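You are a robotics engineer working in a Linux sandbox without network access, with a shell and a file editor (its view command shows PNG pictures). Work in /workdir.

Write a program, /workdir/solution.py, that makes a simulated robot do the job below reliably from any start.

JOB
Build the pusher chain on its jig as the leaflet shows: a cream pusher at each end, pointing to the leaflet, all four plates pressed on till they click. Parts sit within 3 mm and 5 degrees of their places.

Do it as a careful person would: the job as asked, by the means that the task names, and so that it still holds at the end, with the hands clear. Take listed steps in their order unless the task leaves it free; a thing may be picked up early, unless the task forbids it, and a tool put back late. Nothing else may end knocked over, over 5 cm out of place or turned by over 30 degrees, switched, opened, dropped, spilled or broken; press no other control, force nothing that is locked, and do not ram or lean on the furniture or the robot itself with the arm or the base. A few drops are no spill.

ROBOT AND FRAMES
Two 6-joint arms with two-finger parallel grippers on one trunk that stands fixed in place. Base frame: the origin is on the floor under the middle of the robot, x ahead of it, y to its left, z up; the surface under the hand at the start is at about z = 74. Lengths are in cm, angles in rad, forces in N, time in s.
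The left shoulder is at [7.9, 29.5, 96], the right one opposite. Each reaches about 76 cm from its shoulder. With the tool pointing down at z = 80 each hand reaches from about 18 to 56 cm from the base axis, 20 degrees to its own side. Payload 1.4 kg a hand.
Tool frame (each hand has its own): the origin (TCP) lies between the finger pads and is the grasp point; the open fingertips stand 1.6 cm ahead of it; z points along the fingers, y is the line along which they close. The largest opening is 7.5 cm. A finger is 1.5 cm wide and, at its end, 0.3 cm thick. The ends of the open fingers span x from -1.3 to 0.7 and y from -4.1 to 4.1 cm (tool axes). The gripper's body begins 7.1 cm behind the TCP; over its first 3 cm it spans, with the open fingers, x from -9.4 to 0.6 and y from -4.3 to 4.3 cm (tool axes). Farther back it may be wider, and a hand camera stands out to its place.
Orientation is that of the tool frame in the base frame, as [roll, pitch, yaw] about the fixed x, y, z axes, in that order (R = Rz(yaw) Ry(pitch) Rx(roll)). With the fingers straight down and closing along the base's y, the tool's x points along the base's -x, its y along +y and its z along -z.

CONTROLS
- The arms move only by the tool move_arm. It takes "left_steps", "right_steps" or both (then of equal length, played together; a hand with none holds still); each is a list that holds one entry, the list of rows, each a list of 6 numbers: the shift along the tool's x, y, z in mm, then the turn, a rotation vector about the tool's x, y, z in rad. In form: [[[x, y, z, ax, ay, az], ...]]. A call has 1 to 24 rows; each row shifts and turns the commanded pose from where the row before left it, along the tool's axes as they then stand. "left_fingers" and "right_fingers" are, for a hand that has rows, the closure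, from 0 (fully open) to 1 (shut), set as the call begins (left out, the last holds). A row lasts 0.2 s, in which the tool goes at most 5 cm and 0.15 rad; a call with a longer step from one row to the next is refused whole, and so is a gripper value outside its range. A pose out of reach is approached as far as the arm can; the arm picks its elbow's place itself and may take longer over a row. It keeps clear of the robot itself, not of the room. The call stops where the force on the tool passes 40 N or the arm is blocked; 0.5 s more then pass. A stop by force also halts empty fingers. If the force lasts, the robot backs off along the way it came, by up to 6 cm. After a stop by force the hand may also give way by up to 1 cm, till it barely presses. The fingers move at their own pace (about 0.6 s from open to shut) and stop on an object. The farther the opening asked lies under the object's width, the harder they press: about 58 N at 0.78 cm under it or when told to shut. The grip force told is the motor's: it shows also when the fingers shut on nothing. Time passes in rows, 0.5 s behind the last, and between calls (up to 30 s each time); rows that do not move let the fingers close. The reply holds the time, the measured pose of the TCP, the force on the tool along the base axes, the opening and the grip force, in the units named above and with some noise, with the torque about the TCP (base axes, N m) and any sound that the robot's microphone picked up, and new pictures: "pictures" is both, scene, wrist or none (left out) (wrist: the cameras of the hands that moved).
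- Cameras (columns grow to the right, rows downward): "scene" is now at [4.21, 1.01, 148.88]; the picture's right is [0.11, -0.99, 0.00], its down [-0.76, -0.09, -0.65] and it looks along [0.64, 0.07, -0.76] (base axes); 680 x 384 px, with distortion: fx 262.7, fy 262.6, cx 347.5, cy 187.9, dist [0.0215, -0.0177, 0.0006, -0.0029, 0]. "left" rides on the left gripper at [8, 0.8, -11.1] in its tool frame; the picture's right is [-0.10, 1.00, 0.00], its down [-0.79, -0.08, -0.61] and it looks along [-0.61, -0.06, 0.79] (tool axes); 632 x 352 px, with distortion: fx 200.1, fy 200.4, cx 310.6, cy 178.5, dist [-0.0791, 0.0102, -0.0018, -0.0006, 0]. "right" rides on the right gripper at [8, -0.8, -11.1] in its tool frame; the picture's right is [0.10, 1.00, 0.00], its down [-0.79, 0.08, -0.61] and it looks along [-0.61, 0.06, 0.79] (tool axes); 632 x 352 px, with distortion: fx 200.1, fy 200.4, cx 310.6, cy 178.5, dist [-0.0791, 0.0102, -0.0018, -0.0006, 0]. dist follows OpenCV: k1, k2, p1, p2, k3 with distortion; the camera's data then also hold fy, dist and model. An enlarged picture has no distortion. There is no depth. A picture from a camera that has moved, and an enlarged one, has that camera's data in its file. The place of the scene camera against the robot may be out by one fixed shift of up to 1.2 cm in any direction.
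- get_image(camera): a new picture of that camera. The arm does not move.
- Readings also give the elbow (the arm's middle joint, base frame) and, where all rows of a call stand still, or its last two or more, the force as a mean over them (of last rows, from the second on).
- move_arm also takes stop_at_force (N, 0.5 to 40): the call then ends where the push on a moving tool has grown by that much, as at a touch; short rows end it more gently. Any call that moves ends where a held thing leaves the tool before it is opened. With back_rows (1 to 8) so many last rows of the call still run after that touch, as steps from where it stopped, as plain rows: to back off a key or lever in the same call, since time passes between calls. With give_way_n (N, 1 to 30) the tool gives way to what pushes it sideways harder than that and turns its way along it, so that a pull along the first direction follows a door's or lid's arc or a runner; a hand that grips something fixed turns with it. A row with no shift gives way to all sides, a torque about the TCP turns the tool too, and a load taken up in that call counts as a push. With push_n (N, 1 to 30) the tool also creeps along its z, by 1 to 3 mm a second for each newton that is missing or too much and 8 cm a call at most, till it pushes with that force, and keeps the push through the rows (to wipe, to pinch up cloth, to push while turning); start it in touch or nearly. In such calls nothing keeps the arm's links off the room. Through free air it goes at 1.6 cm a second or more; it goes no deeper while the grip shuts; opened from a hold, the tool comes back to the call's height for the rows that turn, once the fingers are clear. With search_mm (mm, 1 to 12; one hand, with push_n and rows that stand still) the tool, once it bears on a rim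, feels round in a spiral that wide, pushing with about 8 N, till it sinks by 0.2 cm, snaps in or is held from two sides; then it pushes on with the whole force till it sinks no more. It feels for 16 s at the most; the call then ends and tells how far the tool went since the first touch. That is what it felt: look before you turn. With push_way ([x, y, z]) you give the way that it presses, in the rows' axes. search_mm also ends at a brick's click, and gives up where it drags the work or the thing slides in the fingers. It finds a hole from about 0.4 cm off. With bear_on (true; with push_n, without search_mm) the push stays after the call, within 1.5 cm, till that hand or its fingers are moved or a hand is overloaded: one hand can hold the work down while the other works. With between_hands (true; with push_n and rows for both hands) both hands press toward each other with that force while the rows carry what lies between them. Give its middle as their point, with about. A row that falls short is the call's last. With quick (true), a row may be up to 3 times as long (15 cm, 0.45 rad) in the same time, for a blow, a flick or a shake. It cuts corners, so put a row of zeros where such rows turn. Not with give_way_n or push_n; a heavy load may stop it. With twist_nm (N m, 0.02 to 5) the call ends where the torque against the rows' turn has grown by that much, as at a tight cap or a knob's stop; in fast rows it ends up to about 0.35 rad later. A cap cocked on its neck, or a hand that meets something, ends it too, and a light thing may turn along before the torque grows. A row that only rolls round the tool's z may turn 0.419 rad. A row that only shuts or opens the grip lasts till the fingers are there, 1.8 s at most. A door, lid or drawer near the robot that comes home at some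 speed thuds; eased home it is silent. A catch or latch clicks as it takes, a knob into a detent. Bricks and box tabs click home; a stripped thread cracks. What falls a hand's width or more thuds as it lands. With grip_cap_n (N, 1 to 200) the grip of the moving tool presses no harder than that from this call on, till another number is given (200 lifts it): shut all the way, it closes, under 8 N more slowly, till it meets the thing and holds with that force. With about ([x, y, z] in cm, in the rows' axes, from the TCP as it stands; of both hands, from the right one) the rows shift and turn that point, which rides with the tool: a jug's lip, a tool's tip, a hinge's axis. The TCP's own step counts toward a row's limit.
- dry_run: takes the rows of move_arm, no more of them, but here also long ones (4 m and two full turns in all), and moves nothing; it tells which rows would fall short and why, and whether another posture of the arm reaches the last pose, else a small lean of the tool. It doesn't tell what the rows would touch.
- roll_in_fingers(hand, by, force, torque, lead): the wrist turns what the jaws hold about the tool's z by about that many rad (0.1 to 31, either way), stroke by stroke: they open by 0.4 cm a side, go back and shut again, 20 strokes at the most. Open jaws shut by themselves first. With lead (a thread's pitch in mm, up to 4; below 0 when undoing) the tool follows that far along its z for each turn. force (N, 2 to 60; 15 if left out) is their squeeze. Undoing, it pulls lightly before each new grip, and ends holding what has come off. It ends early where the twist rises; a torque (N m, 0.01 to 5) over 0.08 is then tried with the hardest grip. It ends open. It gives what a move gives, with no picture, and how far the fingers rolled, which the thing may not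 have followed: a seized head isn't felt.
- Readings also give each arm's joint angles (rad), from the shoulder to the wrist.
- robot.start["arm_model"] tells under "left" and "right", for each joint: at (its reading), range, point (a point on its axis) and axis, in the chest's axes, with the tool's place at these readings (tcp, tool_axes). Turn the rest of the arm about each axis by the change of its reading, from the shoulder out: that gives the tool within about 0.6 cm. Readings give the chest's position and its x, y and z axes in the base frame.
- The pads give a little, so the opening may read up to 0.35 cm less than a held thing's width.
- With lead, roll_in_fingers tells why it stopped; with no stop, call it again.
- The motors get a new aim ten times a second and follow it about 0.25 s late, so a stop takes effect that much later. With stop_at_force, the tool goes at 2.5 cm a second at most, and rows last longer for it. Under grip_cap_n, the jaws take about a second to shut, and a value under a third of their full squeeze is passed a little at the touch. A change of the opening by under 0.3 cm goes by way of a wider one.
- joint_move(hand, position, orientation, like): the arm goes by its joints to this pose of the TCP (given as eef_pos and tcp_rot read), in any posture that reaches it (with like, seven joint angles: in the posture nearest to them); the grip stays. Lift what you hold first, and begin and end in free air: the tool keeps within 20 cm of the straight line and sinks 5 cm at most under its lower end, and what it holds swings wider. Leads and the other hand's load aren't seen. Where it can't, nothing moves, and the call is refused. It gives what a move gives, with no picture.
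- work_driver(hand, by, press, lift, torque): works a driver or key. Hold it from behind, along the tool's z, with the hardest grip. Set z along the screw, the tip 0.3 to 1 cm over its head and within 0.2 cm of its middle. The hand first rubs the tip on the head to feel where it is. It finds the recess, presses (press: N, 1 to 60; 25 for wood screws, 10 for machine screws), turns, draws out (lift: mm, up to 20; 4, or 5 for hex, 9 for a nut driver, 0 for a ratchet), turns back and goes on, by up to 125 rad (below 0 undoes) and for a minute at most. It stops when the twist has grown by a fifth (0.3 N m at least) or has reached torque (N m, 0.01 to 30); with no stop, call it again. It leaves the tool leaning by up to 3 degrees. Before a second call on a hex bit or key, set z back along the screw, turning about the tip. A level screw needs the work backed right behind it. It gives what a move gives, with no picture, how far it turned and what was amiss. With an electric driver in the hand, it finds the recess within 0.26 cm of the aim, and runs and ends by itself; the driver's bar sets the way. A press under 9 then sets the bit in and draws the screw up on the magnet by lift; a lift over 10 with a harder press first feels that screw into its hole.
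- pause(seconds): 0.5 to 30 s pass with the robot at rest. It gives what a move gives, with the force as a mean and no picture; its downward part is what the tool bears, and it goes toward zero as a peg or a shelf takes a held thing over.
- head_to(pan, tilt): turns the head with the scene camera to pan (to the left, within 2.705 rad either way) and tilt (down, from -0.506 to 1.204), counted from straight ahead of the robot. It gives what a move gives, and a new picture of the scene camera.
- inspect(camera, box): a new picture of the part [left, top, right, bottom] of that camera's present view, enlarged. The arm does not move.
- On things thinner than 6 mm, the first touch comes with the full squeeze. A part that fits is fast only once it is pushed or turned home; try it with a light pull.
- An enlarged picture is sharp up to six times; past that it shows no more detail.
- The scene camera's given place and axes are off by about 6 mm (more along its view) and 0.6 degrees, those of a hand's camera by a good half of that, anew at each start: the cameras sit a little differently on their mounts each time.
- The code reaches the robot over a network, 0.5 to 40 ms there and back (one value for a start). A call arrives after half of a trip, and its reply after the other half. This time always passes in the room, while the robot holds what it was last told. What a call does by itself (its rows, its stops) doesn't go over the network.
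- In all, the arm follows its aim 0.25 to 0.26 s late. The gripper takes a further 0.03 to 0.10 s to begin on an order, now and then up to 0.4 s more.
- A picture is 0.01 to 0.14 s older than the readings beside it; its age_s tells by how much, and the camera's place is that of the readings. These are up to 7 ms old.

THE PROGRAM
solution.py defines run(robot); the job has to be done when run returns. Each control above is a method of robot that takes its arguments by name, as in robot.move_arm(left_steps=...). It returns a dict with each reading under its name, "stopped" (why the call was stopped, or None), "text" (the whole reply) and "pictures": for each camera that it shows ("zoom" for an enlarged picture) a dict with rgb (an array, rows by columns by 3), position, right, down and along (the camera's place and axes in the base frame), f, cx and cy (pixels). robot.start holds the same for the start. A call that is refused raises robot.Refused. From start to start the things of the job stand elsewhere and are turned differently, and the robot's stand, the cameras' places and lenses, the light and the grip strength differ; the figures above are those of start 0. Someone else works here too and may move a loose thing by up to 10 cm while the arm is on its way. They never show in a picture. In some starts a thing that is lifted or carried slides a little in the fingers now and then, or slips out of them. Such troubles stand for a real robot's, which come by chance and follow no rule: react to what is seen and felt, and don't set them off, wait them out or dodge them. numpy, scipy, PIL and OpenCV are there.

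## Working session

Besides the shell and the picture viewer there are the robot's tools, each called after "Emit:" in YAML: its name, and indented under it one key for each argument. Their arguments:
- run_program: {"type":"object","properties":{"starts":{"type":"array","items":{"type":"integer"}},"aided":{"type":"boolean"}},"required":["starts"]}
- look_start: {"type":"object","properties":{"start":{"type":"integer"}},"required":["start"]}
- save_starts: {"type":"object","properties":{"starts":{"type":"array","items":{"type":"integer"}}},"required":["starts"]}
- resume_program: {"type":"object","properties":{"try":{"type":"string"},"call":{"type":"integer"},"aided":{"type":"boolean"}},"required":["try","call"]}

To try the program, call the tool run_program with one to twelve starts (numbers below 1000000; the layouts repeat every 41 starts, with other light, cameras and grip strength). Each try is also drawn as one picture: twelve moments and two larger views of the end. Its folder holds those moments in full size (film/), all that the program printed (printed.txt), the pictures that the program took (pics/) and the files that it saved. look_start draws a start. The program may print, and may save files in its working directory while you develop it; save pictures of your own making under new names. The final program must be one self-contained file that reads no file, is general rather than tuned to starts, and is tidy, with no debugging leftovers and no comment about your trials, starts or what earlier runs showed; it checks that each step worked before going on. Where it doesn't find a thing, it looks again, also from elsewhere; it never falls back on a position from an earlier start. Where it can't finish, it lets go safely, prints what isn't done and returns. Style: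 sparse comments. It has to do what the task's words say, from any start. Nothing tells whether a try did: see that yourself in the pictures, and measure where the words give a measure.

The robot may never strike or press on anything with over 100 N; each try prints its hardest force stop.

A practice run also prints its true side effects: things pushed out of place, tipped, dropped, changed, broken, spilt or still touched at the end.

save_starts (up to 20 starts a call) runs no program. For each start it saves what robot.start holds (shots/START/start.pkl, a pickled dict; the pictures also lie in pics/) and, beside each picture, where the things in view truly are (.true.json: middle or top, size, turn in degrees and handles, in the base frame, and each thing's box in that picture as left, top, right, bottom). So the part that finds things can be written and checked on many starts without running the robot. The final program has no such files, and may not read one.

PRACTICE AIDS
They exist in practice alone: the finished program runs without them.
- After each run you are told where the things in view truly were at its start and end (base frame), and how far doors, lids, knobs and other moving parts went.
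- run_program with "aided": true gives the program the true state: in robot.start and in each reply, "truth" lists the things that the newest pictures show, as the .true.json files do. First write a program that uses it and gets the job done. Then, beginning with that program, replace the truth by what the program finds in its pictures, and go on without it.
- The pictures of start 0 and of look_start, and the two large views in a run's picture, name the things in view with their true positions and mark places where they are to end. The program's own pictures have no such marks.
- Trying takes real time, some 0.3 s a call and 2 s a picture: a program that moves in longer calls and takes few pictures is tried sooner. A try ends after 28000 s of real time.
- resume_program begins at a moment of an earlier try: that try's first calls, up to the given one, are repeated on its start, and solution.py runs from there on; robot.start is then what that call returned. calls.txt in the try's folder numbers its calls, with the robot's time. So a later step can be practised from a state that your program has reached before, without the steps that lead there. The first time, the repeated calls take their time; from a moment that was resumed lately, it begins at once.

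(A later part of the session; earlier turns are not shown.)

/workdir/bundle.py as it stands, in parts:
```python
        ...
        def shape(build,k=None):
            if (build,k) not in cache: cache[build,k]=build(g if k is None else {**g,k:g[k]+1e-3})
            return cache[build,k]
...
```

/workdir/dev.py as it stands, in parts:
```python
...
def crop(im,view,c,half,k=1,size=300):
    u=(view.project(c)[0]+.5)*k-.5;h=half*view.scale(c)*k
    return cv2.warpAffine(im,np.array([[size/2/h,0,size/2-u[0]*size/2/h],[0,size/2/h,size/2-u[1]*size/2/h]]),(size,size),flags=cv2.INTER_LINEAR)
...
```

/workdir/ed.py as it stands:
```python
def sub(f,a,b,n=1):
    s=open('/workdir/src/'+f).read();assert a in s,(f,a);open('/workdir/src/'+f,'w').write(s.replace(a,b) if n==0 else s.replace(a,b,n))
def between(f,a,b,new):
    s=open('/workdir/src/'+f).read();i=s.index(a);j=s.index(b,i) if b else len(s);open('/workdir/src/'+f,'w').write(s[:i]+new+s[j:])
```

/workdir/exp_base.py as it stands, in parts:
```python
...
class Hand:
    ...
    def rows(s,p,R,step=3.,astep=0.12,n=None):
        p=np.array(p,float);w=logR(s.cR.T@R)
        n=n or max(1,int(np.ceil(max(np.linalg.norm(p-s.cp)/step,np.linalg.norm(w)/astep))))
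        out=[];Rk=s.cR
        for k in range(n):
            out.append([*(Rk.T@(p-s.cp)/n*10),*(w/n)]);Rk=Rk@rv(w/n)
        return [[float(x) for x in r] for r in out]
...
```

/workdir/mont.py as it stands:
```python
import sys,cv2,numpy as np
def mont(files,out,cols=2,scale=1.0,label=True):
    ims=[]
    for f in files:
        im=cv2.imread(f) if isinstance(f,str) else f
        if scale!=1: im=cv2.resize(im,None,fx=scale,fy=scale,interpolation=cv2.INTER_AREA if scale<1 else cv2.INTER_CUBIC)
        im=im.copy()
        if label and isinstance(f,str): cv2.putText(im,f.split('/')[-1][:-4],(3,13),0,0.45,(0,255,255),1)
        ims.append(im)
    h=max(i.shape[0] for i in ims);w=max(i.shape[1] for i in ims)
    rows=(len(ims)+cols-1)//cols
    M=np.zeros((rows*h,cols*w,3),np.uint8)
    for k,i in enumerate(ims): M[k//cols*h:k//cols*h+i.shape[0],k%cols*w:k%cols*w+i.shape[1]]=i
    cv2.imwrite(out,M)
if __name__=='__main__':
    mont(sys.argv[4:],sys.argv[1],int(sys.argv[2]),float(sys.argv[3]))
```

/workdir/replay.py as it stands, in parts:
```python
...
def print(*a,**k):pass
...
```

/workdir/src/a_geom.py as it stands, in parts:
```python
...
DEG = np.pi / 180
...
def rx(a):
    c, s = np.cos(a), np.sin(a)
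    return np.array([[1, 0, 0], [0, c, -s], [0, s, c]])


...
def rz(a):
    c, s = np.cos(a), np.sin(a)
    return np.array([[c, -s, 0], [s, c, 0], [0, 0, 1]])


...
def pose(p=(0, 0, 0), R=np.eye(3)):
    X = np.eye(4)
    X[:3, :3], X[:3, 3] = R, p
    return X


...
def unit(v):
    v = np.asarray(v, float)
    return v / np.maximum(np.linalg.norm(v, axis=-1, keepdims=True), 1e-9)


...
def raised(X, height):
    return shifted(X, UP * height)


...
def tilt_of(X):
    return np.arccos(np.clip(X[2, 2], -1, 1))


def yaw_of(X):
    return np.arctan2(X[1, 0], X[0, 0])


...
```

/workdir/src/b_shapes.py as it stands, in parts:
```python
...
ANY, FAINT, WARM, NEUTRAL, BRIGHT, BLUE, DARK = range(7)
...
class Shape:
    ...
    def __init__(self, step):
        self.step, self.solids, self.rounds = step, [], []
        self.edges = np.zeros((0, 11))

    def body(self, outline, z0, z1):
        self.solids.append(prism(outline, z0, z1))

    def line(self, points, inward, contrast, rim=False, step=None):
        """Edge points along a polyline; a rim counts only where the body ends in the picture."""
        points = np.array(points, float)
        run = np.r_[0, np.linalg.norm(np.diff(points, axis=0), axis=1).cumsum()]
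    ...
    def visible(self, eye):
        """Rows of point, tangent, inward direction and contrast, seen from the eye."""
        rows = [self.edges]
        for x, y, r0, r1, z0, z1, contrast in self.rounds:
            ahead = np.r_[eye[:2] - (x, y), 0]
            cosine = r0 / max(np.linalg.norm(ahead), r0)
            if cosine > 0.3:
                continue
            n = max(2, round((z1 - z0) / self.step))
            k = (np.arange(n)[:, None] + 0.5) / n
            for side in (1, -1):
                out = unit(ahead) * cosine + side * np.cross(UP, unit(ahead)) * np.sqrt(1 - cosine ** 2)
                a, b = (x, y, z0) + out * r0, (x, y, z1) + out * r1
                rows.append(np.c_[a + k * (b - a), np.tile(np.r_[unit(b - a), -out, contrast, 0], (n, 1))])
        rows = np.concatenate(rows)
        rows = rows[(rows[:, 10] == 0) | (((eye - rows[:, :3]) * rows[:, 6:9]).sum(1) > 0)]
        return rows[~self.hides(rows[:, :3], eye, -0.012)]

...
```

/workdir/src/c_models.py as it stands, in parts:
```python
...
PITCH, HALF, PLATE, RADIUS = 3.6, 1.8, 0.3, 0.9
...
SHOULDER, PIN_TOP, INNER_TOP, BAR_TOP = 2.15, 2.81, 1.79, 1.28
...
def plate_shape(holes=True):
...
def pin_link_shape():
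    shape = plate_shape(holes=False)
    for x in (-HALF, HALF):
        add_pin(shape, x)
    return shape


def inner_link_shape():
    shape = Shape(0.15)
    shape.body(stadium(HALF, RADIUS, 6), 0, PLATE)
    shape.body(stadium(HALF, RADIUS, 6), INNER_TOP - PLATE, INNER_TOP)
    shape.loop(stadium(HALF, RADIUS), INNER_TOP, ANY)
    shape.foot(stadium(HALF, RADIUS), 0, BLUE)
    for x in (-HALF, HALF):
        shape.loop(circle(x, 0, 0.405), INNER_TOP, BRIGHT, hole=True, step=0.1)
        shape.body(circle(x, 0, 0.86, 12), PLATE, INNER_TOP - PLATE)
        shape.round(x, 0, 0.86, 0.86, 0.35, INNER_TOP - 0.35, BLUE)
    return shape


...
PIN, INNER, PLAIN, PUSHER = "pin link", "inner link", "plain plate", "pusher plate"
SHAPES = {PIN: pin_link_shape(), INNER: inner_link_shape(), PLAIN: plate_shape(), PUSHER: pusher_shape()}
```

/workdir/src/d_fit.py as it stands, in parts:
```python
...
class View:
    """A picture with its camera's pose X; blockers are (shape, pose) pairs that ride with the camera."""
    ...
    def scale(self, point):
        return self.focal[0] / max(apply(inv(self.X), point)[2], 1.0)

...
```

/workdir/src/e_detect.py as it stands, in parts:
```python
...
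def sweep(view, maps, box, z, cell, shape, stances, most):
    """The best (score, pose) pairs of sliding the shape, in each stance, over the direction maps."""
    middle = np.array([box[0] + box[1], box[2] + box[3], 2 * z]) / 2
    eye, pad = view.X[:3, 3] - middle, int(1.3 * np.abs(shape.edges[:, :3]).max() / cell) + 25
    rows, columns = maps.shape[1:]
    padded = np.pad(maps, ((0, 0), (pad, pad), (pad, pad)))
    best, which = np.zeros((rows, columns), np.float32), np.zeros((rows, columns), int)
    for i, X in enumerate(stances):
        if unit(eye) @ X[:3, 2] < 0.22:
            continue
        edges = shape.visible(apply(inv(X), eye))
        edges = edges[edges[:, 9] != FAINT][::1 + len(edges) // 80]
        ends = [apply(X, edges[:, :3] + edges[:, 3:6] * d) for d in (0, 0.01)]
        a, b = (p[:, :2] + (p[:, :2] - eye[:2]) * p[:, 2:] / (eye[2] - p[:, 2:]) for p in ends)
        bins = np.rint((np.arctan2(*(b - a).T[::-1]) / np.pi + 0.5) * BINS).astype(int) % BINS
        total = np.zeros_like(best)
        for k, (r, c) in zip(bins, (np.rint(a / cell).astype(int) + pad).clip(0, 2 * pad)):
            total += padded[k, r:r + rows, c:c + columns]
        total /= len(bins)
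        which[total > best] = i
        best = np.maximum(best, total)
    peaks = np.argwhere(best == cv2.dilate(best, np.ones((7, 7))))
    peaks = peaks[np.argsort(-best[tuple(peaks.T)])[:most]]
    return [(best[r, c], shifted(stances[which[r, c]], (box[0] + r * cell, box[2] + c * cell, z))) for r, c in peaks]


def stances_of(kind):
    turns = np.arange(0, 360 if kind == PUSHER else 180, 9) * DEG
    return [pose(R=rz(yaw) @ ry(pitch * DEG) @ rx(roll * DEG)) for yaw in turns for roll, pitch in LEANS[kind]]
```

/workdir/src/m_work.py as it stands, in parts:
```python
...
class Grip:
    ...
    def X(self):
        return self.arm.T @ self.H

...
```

```bash
cd /workdir && awk '/DROP/{c++} c>=1' runs/021_start3/log.txt | grep -vE 'servo|trim|^$|part pusher|part plain|down ' | cut -c1-180 | head -50; echo; awk '/DROP/{c++} c>=1' runs/021_start1/log.txt | grep -vE 'servo|trim|^$|part pusher|part plain|part inner|down ' | cut -c1-180 | head -50
```

```text
DROP 1 inner link carry at [ 48.39 -15.27  78.43]
NOT SEATED
Setback: the held thing left the tool
   pusher plate [0.94 0.93] next 0.43
   inner link [0.8  0.78 0.76] next 0
   plain plate [0.98 0.94] next 0.66
  part inner link [ 45.18 -33.09  74.02] tilt 3 score 0.80
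  part inner link [ 38.85 -34.36  74.09] tilt 2 score 0.78
  part inner link [ 55.9  -32.09  74.09] tilt 2 score 0.76
TRUTH [45.7, -15.4, 75.4] tilt 90 yaw 180.0; [55.5, -31.5, 74.9] tilt 0 yaw 179.0; [44.7, -32.6, 74.9] tilt 0 yaw 131.0; [38.4, -33.9, 74.9] tilt 0 yaw -108.0;
[48] after drop
[49] locate inner link [0.86] ends 0.81 face 1.00 share 1.00 tilt 0.5 z 73.91 d [-0.93 -0.91 -1.8   0.47  1.42 -0.2 ]
[50] locate inner link [0.84] ends 0.78 face 1.00 share 0.78 tilt 0.1 z 73.95 d [-1.38 -1.2  -0.68 -1.74  1.82 -0.19]
== inner link [ 38.76 -34.45] right w1.8/1.8 pitch 7 to 14.4 cost 0.1
[51] locate inner link [0.82] ends 0.78 face 0.60 share 1.00 tilt 0.1 z 73.89 d [-0.92 -0.23 -0.16 -0.28  0.27  0.02]
shut gap 1.68 for 1.8 touches False miss [-0.25 -0.41 -0.03 -0.07  0.34 -0.08] F [-0.55 -0.29  1.53]
[52] in hand 0.67 share 0.76 gap 1.68 d [-0.15  0.04 -0.04  0.03  0.02  0.29]
[53] in hand 0.68 share 0.68 gap 1.68 d [-0.21  0.02  0.36  0.37  0.1   0.17]
[54] jig 0.60 n 201 d [-1.93 -1.11 -0.11 -0.34 -0.12 -0.06]
DROP 2 inner link h1 at [ 53.   -13.13  80.24]
NOT SEATED
Setback: the held thing left the tool
   pusher plate [0.95 0.93] next 0.43
   inner link [0.81 0.77 0.71] next 0
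   plain plate [0.98 0.94] next 0.65
  part inner link [ 45.17 -33.1   74.02] tilt 2 score 0.81
  part inner link [ 55.9  -32.09  74.09] tilt 2 score 0.77
  part inner link [ 53.02 -13.01  75.55] tilt 1 score 0.71
TRUTH [45.7, -15.4, 75.4] tilt 90 yaw 180.0; [55.5, -31.5, 74.9] tilt 0 yaw 179.0; [44.7, -32.6, 74.9] tilt 0 yaw 131.0; [52.5, -12.6, 76.4] tilt 0 yaw 89.0;
[55] after drop
[56] locate inner link [0.65] ends 0.55 face 0.90 share 0.93 tilt 2.3 z 75.46 d [-1.77 -2.33 -0.89 -1.55  1.17 -0.01]
== inner link [ 52.84 -13.24] right w1.8/1.8 pitch 5 to 14.4 cost 0.2
[57] jig 0.59 n 163 d [-1.71 -1.43 -0.4  -0.08  0.05 -0.18]
[58] examine 0.75 [ 0.35 -0.5  -0.08] rot [-1.63 -1.29 -0.46]
[59] locate inner link [0.85] ends 0.81 face 1.00 share 1.00 tilt 1.1 z 73.95 d [-1.59 -2.23 -0.69 -2.07  0.58 -0.37]
== inner link [ 45.01 -33.32] right w1.8/1.8 pitch 7 to 7.2 cost 0.5
[60] locate inner link [0.79] ends 0.75 face 1.00 share 1.00 tilt 0.4 z 73.97 d [-0.03  0.31  0.18  0.11  0.71  0.07]
shut gap 1.68 for 1.8 touches False miss [ 0.12  0.31 -0.5  -0.01  0.28  0.05] F [-2.93  0.94  1.09]
[61] in hand 0.68 share 0.75 gap 1.68 d [-0.18  0.04  0.05 -0.12 -0.01  0.15]
[62] in hand 0.69 share 0.75 gap 1.68 d [ 0.27  0.02 -0.46  0.35  0.43 -0.08]
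[63] jig 0.65 n 223 d [-1.85  0.19  2.76  0.26  0.3   0.05]
[64] in hand 0.64 share 0.76 gap 1.68 d [-0.16 -0.05  0.27 -0.1  -0.36  0.31]
[65] jig 0.65 n 224 d [0.14 0.18 0.12 0.04 0.12 0.05]
  over: at [ 0.11  0.28 27.09] rot [-0.08 -0.55  0.01] F [ 0.3  0.2 -1.3] gap 1.65
[66] jig 0.56 n 286 d [ 0.05 -1.61 -3.04 -0.16 -0.12  0.03]
[67] examine 0.66 [-1.91 -0.91  2.95] rot [-0.92  0.66 -0.31]
[68] locate inner link [0.85] ends 0.84 face 1.00 share 1.00 tilt 0.3 z 74.15 d [-0.1  -1.5   0.54  2.3  -0.71  0.23]
== inner link [ 55.89 -32.24] right w1.8/1.8 pitch 15 to [46.39 -5.9  74.  ] cost 2.3
[69] locate inner link [0.79] ends 0.76 face 0.95 share 1.00 tilt 0.2 z 74.11 d [-0.57  0.25 -0.38 -0.1   0.19  0.16]
shut gap 1.68 for 1.8 touches False miss [-0.22  0.64 -0.55  0.18  0.    0.15] F [-0.32 -0.01  0.38]

DROP 1 pin link h1 at [47.54 16.91 77.7 ]
NOT SEATED
Setback: the held thing left the tool
   pusher plate [0.94 0.89] next 0.45
   inner link [0.88 0.85 0.83 0.82] next 0
   pin link [0.82 0.74 0.74] next 0.35
   plain plate [1.  0.9] next 0.55
  part pin link [30.6  27.15 74.05] tilt 1 score 0.82
  part pin link [55.58 28.69 73.98] tilt 0 score 0.74
  part pin link [34.52 42.92 74.04] tilt 1 score 0.74
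TRUTH [30.5, 27.5, 75.4] tilt 0 yaw -104.0; [55.3, 29.2, 75.4] tilt 0 yaw 170.0; [34.3, 43.2, 75.4] tilt 0 yaw 80.0; [49.4, 17.8, 75.8] tilt 103 yaw 87.0;
[6] after drop
[7] locate pin link [0.02] ends 0.02 face 0.00 share 1.00 tilt 0.6 z 74.02 d [-2.68  3.14 -0.22  0.05  0.04 -0.47]
[8] locate pin link [0.02] ends 0.02 face 0.00 share 1.00 tilt 0.6 z 73.98 d [-3.08  0.96 -0.57  0.06 -0.01 -0.44]
Setback: one pin link is not where it was seen
   pusher plate [0.94 0.89] next 0.47
   inner link [0.88 0.85 0.82 0.82] next 0
   pin link [0.83 0.73 0.7 ] next 0.35
   plain plate [1.   0.91] next 0.56
  part pin link [30.6  27.15 74.04] tilt 1 score 0.83
  part pin link [55.52 28.67 74.05] tilt 0 score 0.73
  part pin link [27.01 47.7  74.05] tilt 1 score 0.70
[9] locate pin link [0.79] ends 0.72 face 0.97 share 1.00 tilt 0.1 z 74.02 d [-1.35 -0.87 -0.36  0.02 -0.54  0.02]
== pin link [26.88 47.61] left w4.38/4.38 pitch 0 to -10.8 cost 0.0
[10] locate pin link [0.82] ends 0.77 face 0.88 share 1.00 tilt 0.0 z 73.99 d [-0.57 -0.74 -0.25 -0.11 -0.07  0.  ]
shut gap 4.22 for 4.38 touches False miss [ 0.69  0.3   0.5   0.01 -0.12  0.06] F [1.24 0.77 0.03]
[11] in hand 0.80 share 0.77 gap 4.22 d [ 0.79 -0.11  0.49 -0.03  0.12  0.15]
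DROP 2 pin link carry at [47.54 19.17 77.7 ]
NOT SEATED
Setback: the held thing left the tool
   pusher plate [0.94 0.89] next 0.47
   inner link [0.88 0.85 0.83 0.82] next 0
   pin link [0.82 0.77 0.73] next 0.36
   plain plate [1.  0.9] next 0.51
  part pin link [30.59 27.15 74.05] tilt 1 score 0.82
  part pin link [46.63 25.33 74.  ] tilt 0 score 0.77
  part pin link [55.59 28.7  73.97] tilt 0 score 0.73
TRUTH [30.5, 27.5, 75.4] tilt 0 yaw -104.0; [55.3, 29.2, 75.4] tilt 0 yaw 170.0; [46.4, 25.8, 75.4] tilt 0 yaw 91.0; [49.4, 17.8, 75.8] tilt 103 yaw 87.0;
[12] after drop
[13] locate pin link [0.78] ends 0.65 face 1.00 share 1.00 tilt 0.1 z 74.00 d [-1.06  0.8  -0.02 -0.02 -0.1   0.08]
== pin link [46.53 25.41] left w0.78/0.78 pitch 0 to -10.8 cost 2.4
[14] locate pin link [0.83] ends 0.77 face 0.89 share 1.00 tilt 0.2 z 74.00 d [-0.32 -0.6   0.06 -0.29  0.1   0.05]
shut gap 0.63 for 0.78 touches False miss [-0.08 -0.11 -0.52  0.02  0.23 -0.08] F [-1.23  0.08  0.61]
[15] in hand 0.79 share 0.77 gap 0.63 d [-0.4  -0.04 -0.56 -0.03 -0.21  0.32]
[16] in hand 0.83 share 0.77 gap 0.63 d [-0.02 -0.01  0.04  0.01 -0.05  0.01]
[17] jig 0.67 n 163 d [-0.56  0.74 -0.89  0.49  0.29 -0.02]
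[18] in hand 0.83 share 0.78 gap 0.63 d [ 0.07  0.07 -0.22  0.12 -0.07 -0.02]
[19] jig 0.64 n 144 d [-1.   -0.33 -3.11  0.07  0.04 -0.16]
STOP stopped in row 1 (left hand): the arm was blocked; the commanded pose is now the measured one [0.17 0.75 1.58 0.79 1.54 1.67] []
NOT SEATED
```

```bash
cd /workdir && cat /tmp/dv.py; cat > /tmp/dt.py <<'E'
exec(open('/workdir/dev.py').read())
ims=[]
for s,n in ((3,1),(1,1),(1,4)):
    d=pickle.load(open(f'/workdir/runs/021_start{s}/drop{n}.pkl','rb'))
    for t in d['truth']:
        if t['name']==d['kind'] and t.get('tilt',0)>50:
            print(s,n,t)
            c=np.array(t['centre'])
            for pic,box in d['tiles']:
                if box[0]<c[0]<box[1] and box[2]<c[1]<box[3]:
                    v=View(pic);v.X=raised(v.X,d['rise'])
                    ims.append(crop(v.rgb[:,:,::-1].copy(),v,c,7,size=420));print(v.scale(c))
cv2.imwrite('/tmp/m.png',np.hstack(ims[:4]))
E
python /tmp/dt.py
```

```text
exec(open('/workdir/dev.py').read())
import re,builtins;print=builtins.print
ims=[]
for d in sorted(glob.glob(f'/workdir/runs/{sys.argv[1]}_start*')):
    L=open(d+'/log.txt').read()
    for m in re.finditer(r'DROP (\d+) (\w+ \w+) (\w+) at \[([^\]]*)\].*?TRUTH ([^\n]*)\n\[(\d+)\] after drop',L,re.S):
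        D=pickle.load(open(f'{d}/drop{m[1]}.pkl','rb'));at=np.array(m[4].split(),float)
        ts=[t for t in D['truth'] if t['name']==m[2]]
        seated=[apply(D['jig'],(x,0,0)) for k,x in D['seated'] if k==m[2]]
        ts=[t for t in ts if not any(np.linalg.norm(np.subtract(t['centre'],s)[:2]-(2.8*(m[2]==PUSHER),0))<1.6 and t['tilt']<3 for s in seated)] or ts
        t=min(ts,key=lambda t:np.linalg.norm(np.subtract(t['centre'],at)[:2]))
        c=np.array(t['centre']);views=[View(p) for p,b in D['tiles']]
        v=max(views,key=lambda v:min((v.project(c)[0]).min(),(v.size-v.project(c)[0]).min()))
        im=crop(v.rgb[:,:,::-1].copy(),v,c,5.5,size=190)
        text(im,f"{d.split('start')[1]}.{m[1]} {m[2].split()[0]} {m[3]} t{t['tilt']:.0f}");text(im,f"z{c[2]}",184);ims.append(im)
print(len(ims));mont(ims,'/tmp/m.png',8)
3 1 {'name': 'inner link', 'centre': [45.7, -15.4, 75.4], 'size': [5.2, 1.8, 1.8], 'yaw': 180.0, 'tilt': 90, 'foot_top_z': [74.3, 76.5]}
17.54734245104467
20.921186254277078
1 1 {'name': 'pin link', 'centre': [49.4, 17.8, 75.8], 'size': [5.3, 1.8, 2.8], 'yaw': 87.0, 'tilt': 103, 'foot_top_z': [74.6, 77.0]}
19.601986739455082
1 4 {'name': 'pin link', 'centre': [46.6, 17.1, 75.9], 'size': [5.3, 1.8, 2.8], 'yaw': 97.0, 'tilt': 97, 'foot_top_z': [74.9, 77.0]}
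19.948363173525205
```

View /tmp/m.png

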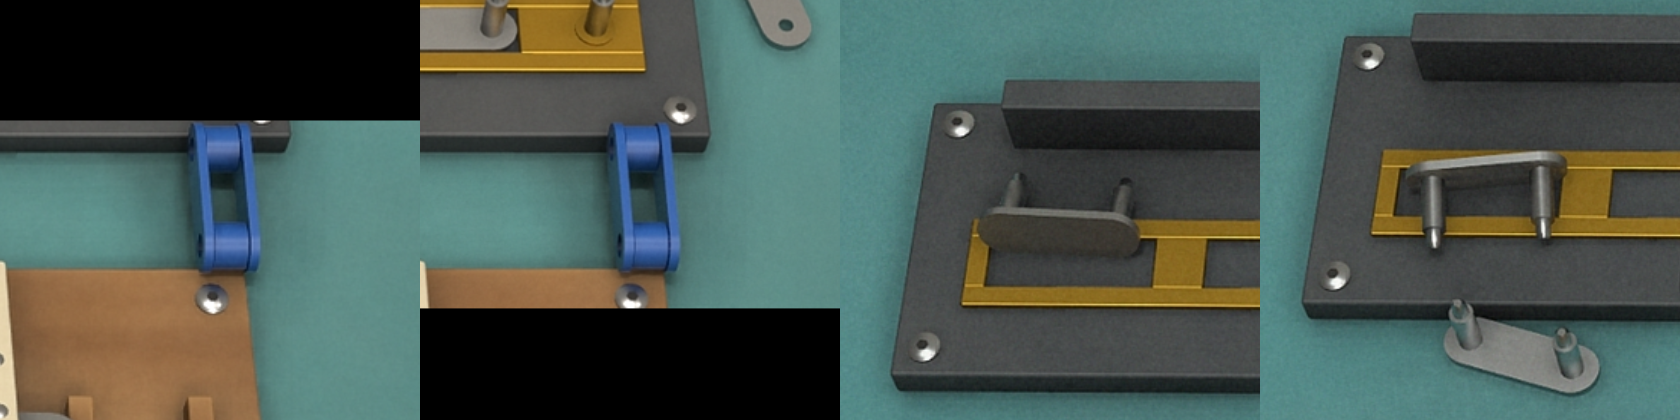

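```bash
cd /workdir
cat > /tmp/e.py <<'E'
exec(open('/workdir/ed.py').read())
sub('b_shapes.py','''        self.edges = np.zeros((0, 11))

    def body(''','''        self.edges = np.zeros((0, 11))
        self.flips, self.height = 0, -np.inf

    def reversible(self, height):
        """Declares that the edges so far look the same from below, as those of a body of this height."""
        self.flips, self.height = len(self.edges), height

    def body(''')
sub('b_shapes.py','''        rows = [self.edges]
        for x, y''','''        rows = [self.edges.copy()]
        if eye[2] < self.height / 2:
            rows[0][:self.flips, 2:9:3] = (self.height, 0, 0) - self.edges[:self.flips, 2:9:3]
        for x, y''')
sub('c_models.py','''    shape = plate_shape(holes=False)
''','''    shape = plate_shape(holes=False)
    shape.reversible(PLATE)
''')
sub('c_models.py','''INNER_TOP - 0.35, BLUE)
''','''INNER_TOP - 0.35, BLUE)
    shape.reversible(INNER_TOP)
''')
sub('c_models.py','''SHAPES = {PIN''','''ON_ITS_SIDE = {PIN: 103 * DEG, INNER: 90 * DEG}
SHAPES = {PIN''')
sub('a_geom.py','''def yaw_of(X):''','''def tipped(X):
    return tilt_of(X) > 68 * DEG


def yaw_of(X):''')
sub('e_detect.py','''        if unit(eye) @ X[:3, 2] < 0.22:''','''        if unit(eye) @ X[:3, 2] < 0.22 and not tipped(X):''')
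sub('e_detect.py','''def stances_of(kind):
''','''def stances_of(kind, lying):
    if lying:
        turns = np.arange(0, 360 if kind == PIN else 180, 9) * DEG
        return [pose(R=rz(yaw) @ rx(ON_ITS_SIDE[kind])) @ pose((0, RADIUS, 0)) for yaw in turns]
''')
E
python /tmp/e.py; grep -n "stances_of\|face_share\|candidates(\|recognise(" src/*.py *.py | grep -v "^solution" | cut -c1-150
```

```text
src/e_detect.py:56:def stances_of(kind, lying):
src/j_scene.py:70:def face_share(view, kind, X, others=()):
src/j_scene.py:87:    face = face_share(view, kind, found.X, others) + lenience * (0.35 if kind == PLAIN else 1)
src/j_scene.py:106:def candidates(view, maps, box, kind, terrain, table, others):
src/j_scene.py:109:    for worth, X in sweep(view, maps, box, SWEEP_HEIGHT, 0.2, SHAPES[kind], stances_of(kind), 60):
src/j_scene.py:110:        if worth < 0.27 or tried > 6 or not table[tuple(Terrain.cells(X[:3, 3]))] or face_share(view, kind, X) < 0.45:
src/j_scene.py:117:            part.dbg = found.score, found.ends, face_share(view, kind, found.X, others), found.share  #DBG
src/j_scene.py:123:def recognise(tiles, terrain, table, jig, known, mishaps):
src/j_scene.py:131:        found = [p for (view, box), m in zip(tiles, maps) for p in candidates(view, m, box, kind, terrain, table, others)
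src/k_bench.py:85:        self.parts = recognise(tiles, self.ground, self.table.heights, self.jig, seated, self.mishaps)
src/k_bench.py:106:                self.parts = recognise([tile], self.ground, self.table.heights, self.jig, self.parts, self.mishaps)
src/k_bench.py:154:        log(f"locate {part.kind} {np.array([f.score for f in fits])} ends {found.ends:.2f} face {face_share(view, part.kind, found.
e11.py:43:def recognise(tiles,*a,**k):
t10.py:13:    parts=recognise([(v,np.add(b,(-3,3,-3,3))) for v,b in zip(tiles,boxes)],T,table,jig,[]);found=[]
t12.py:10:    found=[(p,v) for v,b in zip(tiles,boxes) for p in candidates(v,b,[PLAIN],T,[(FIXTURE,jig)]) if not any(p.overlaps(q) for q in parts)]
```

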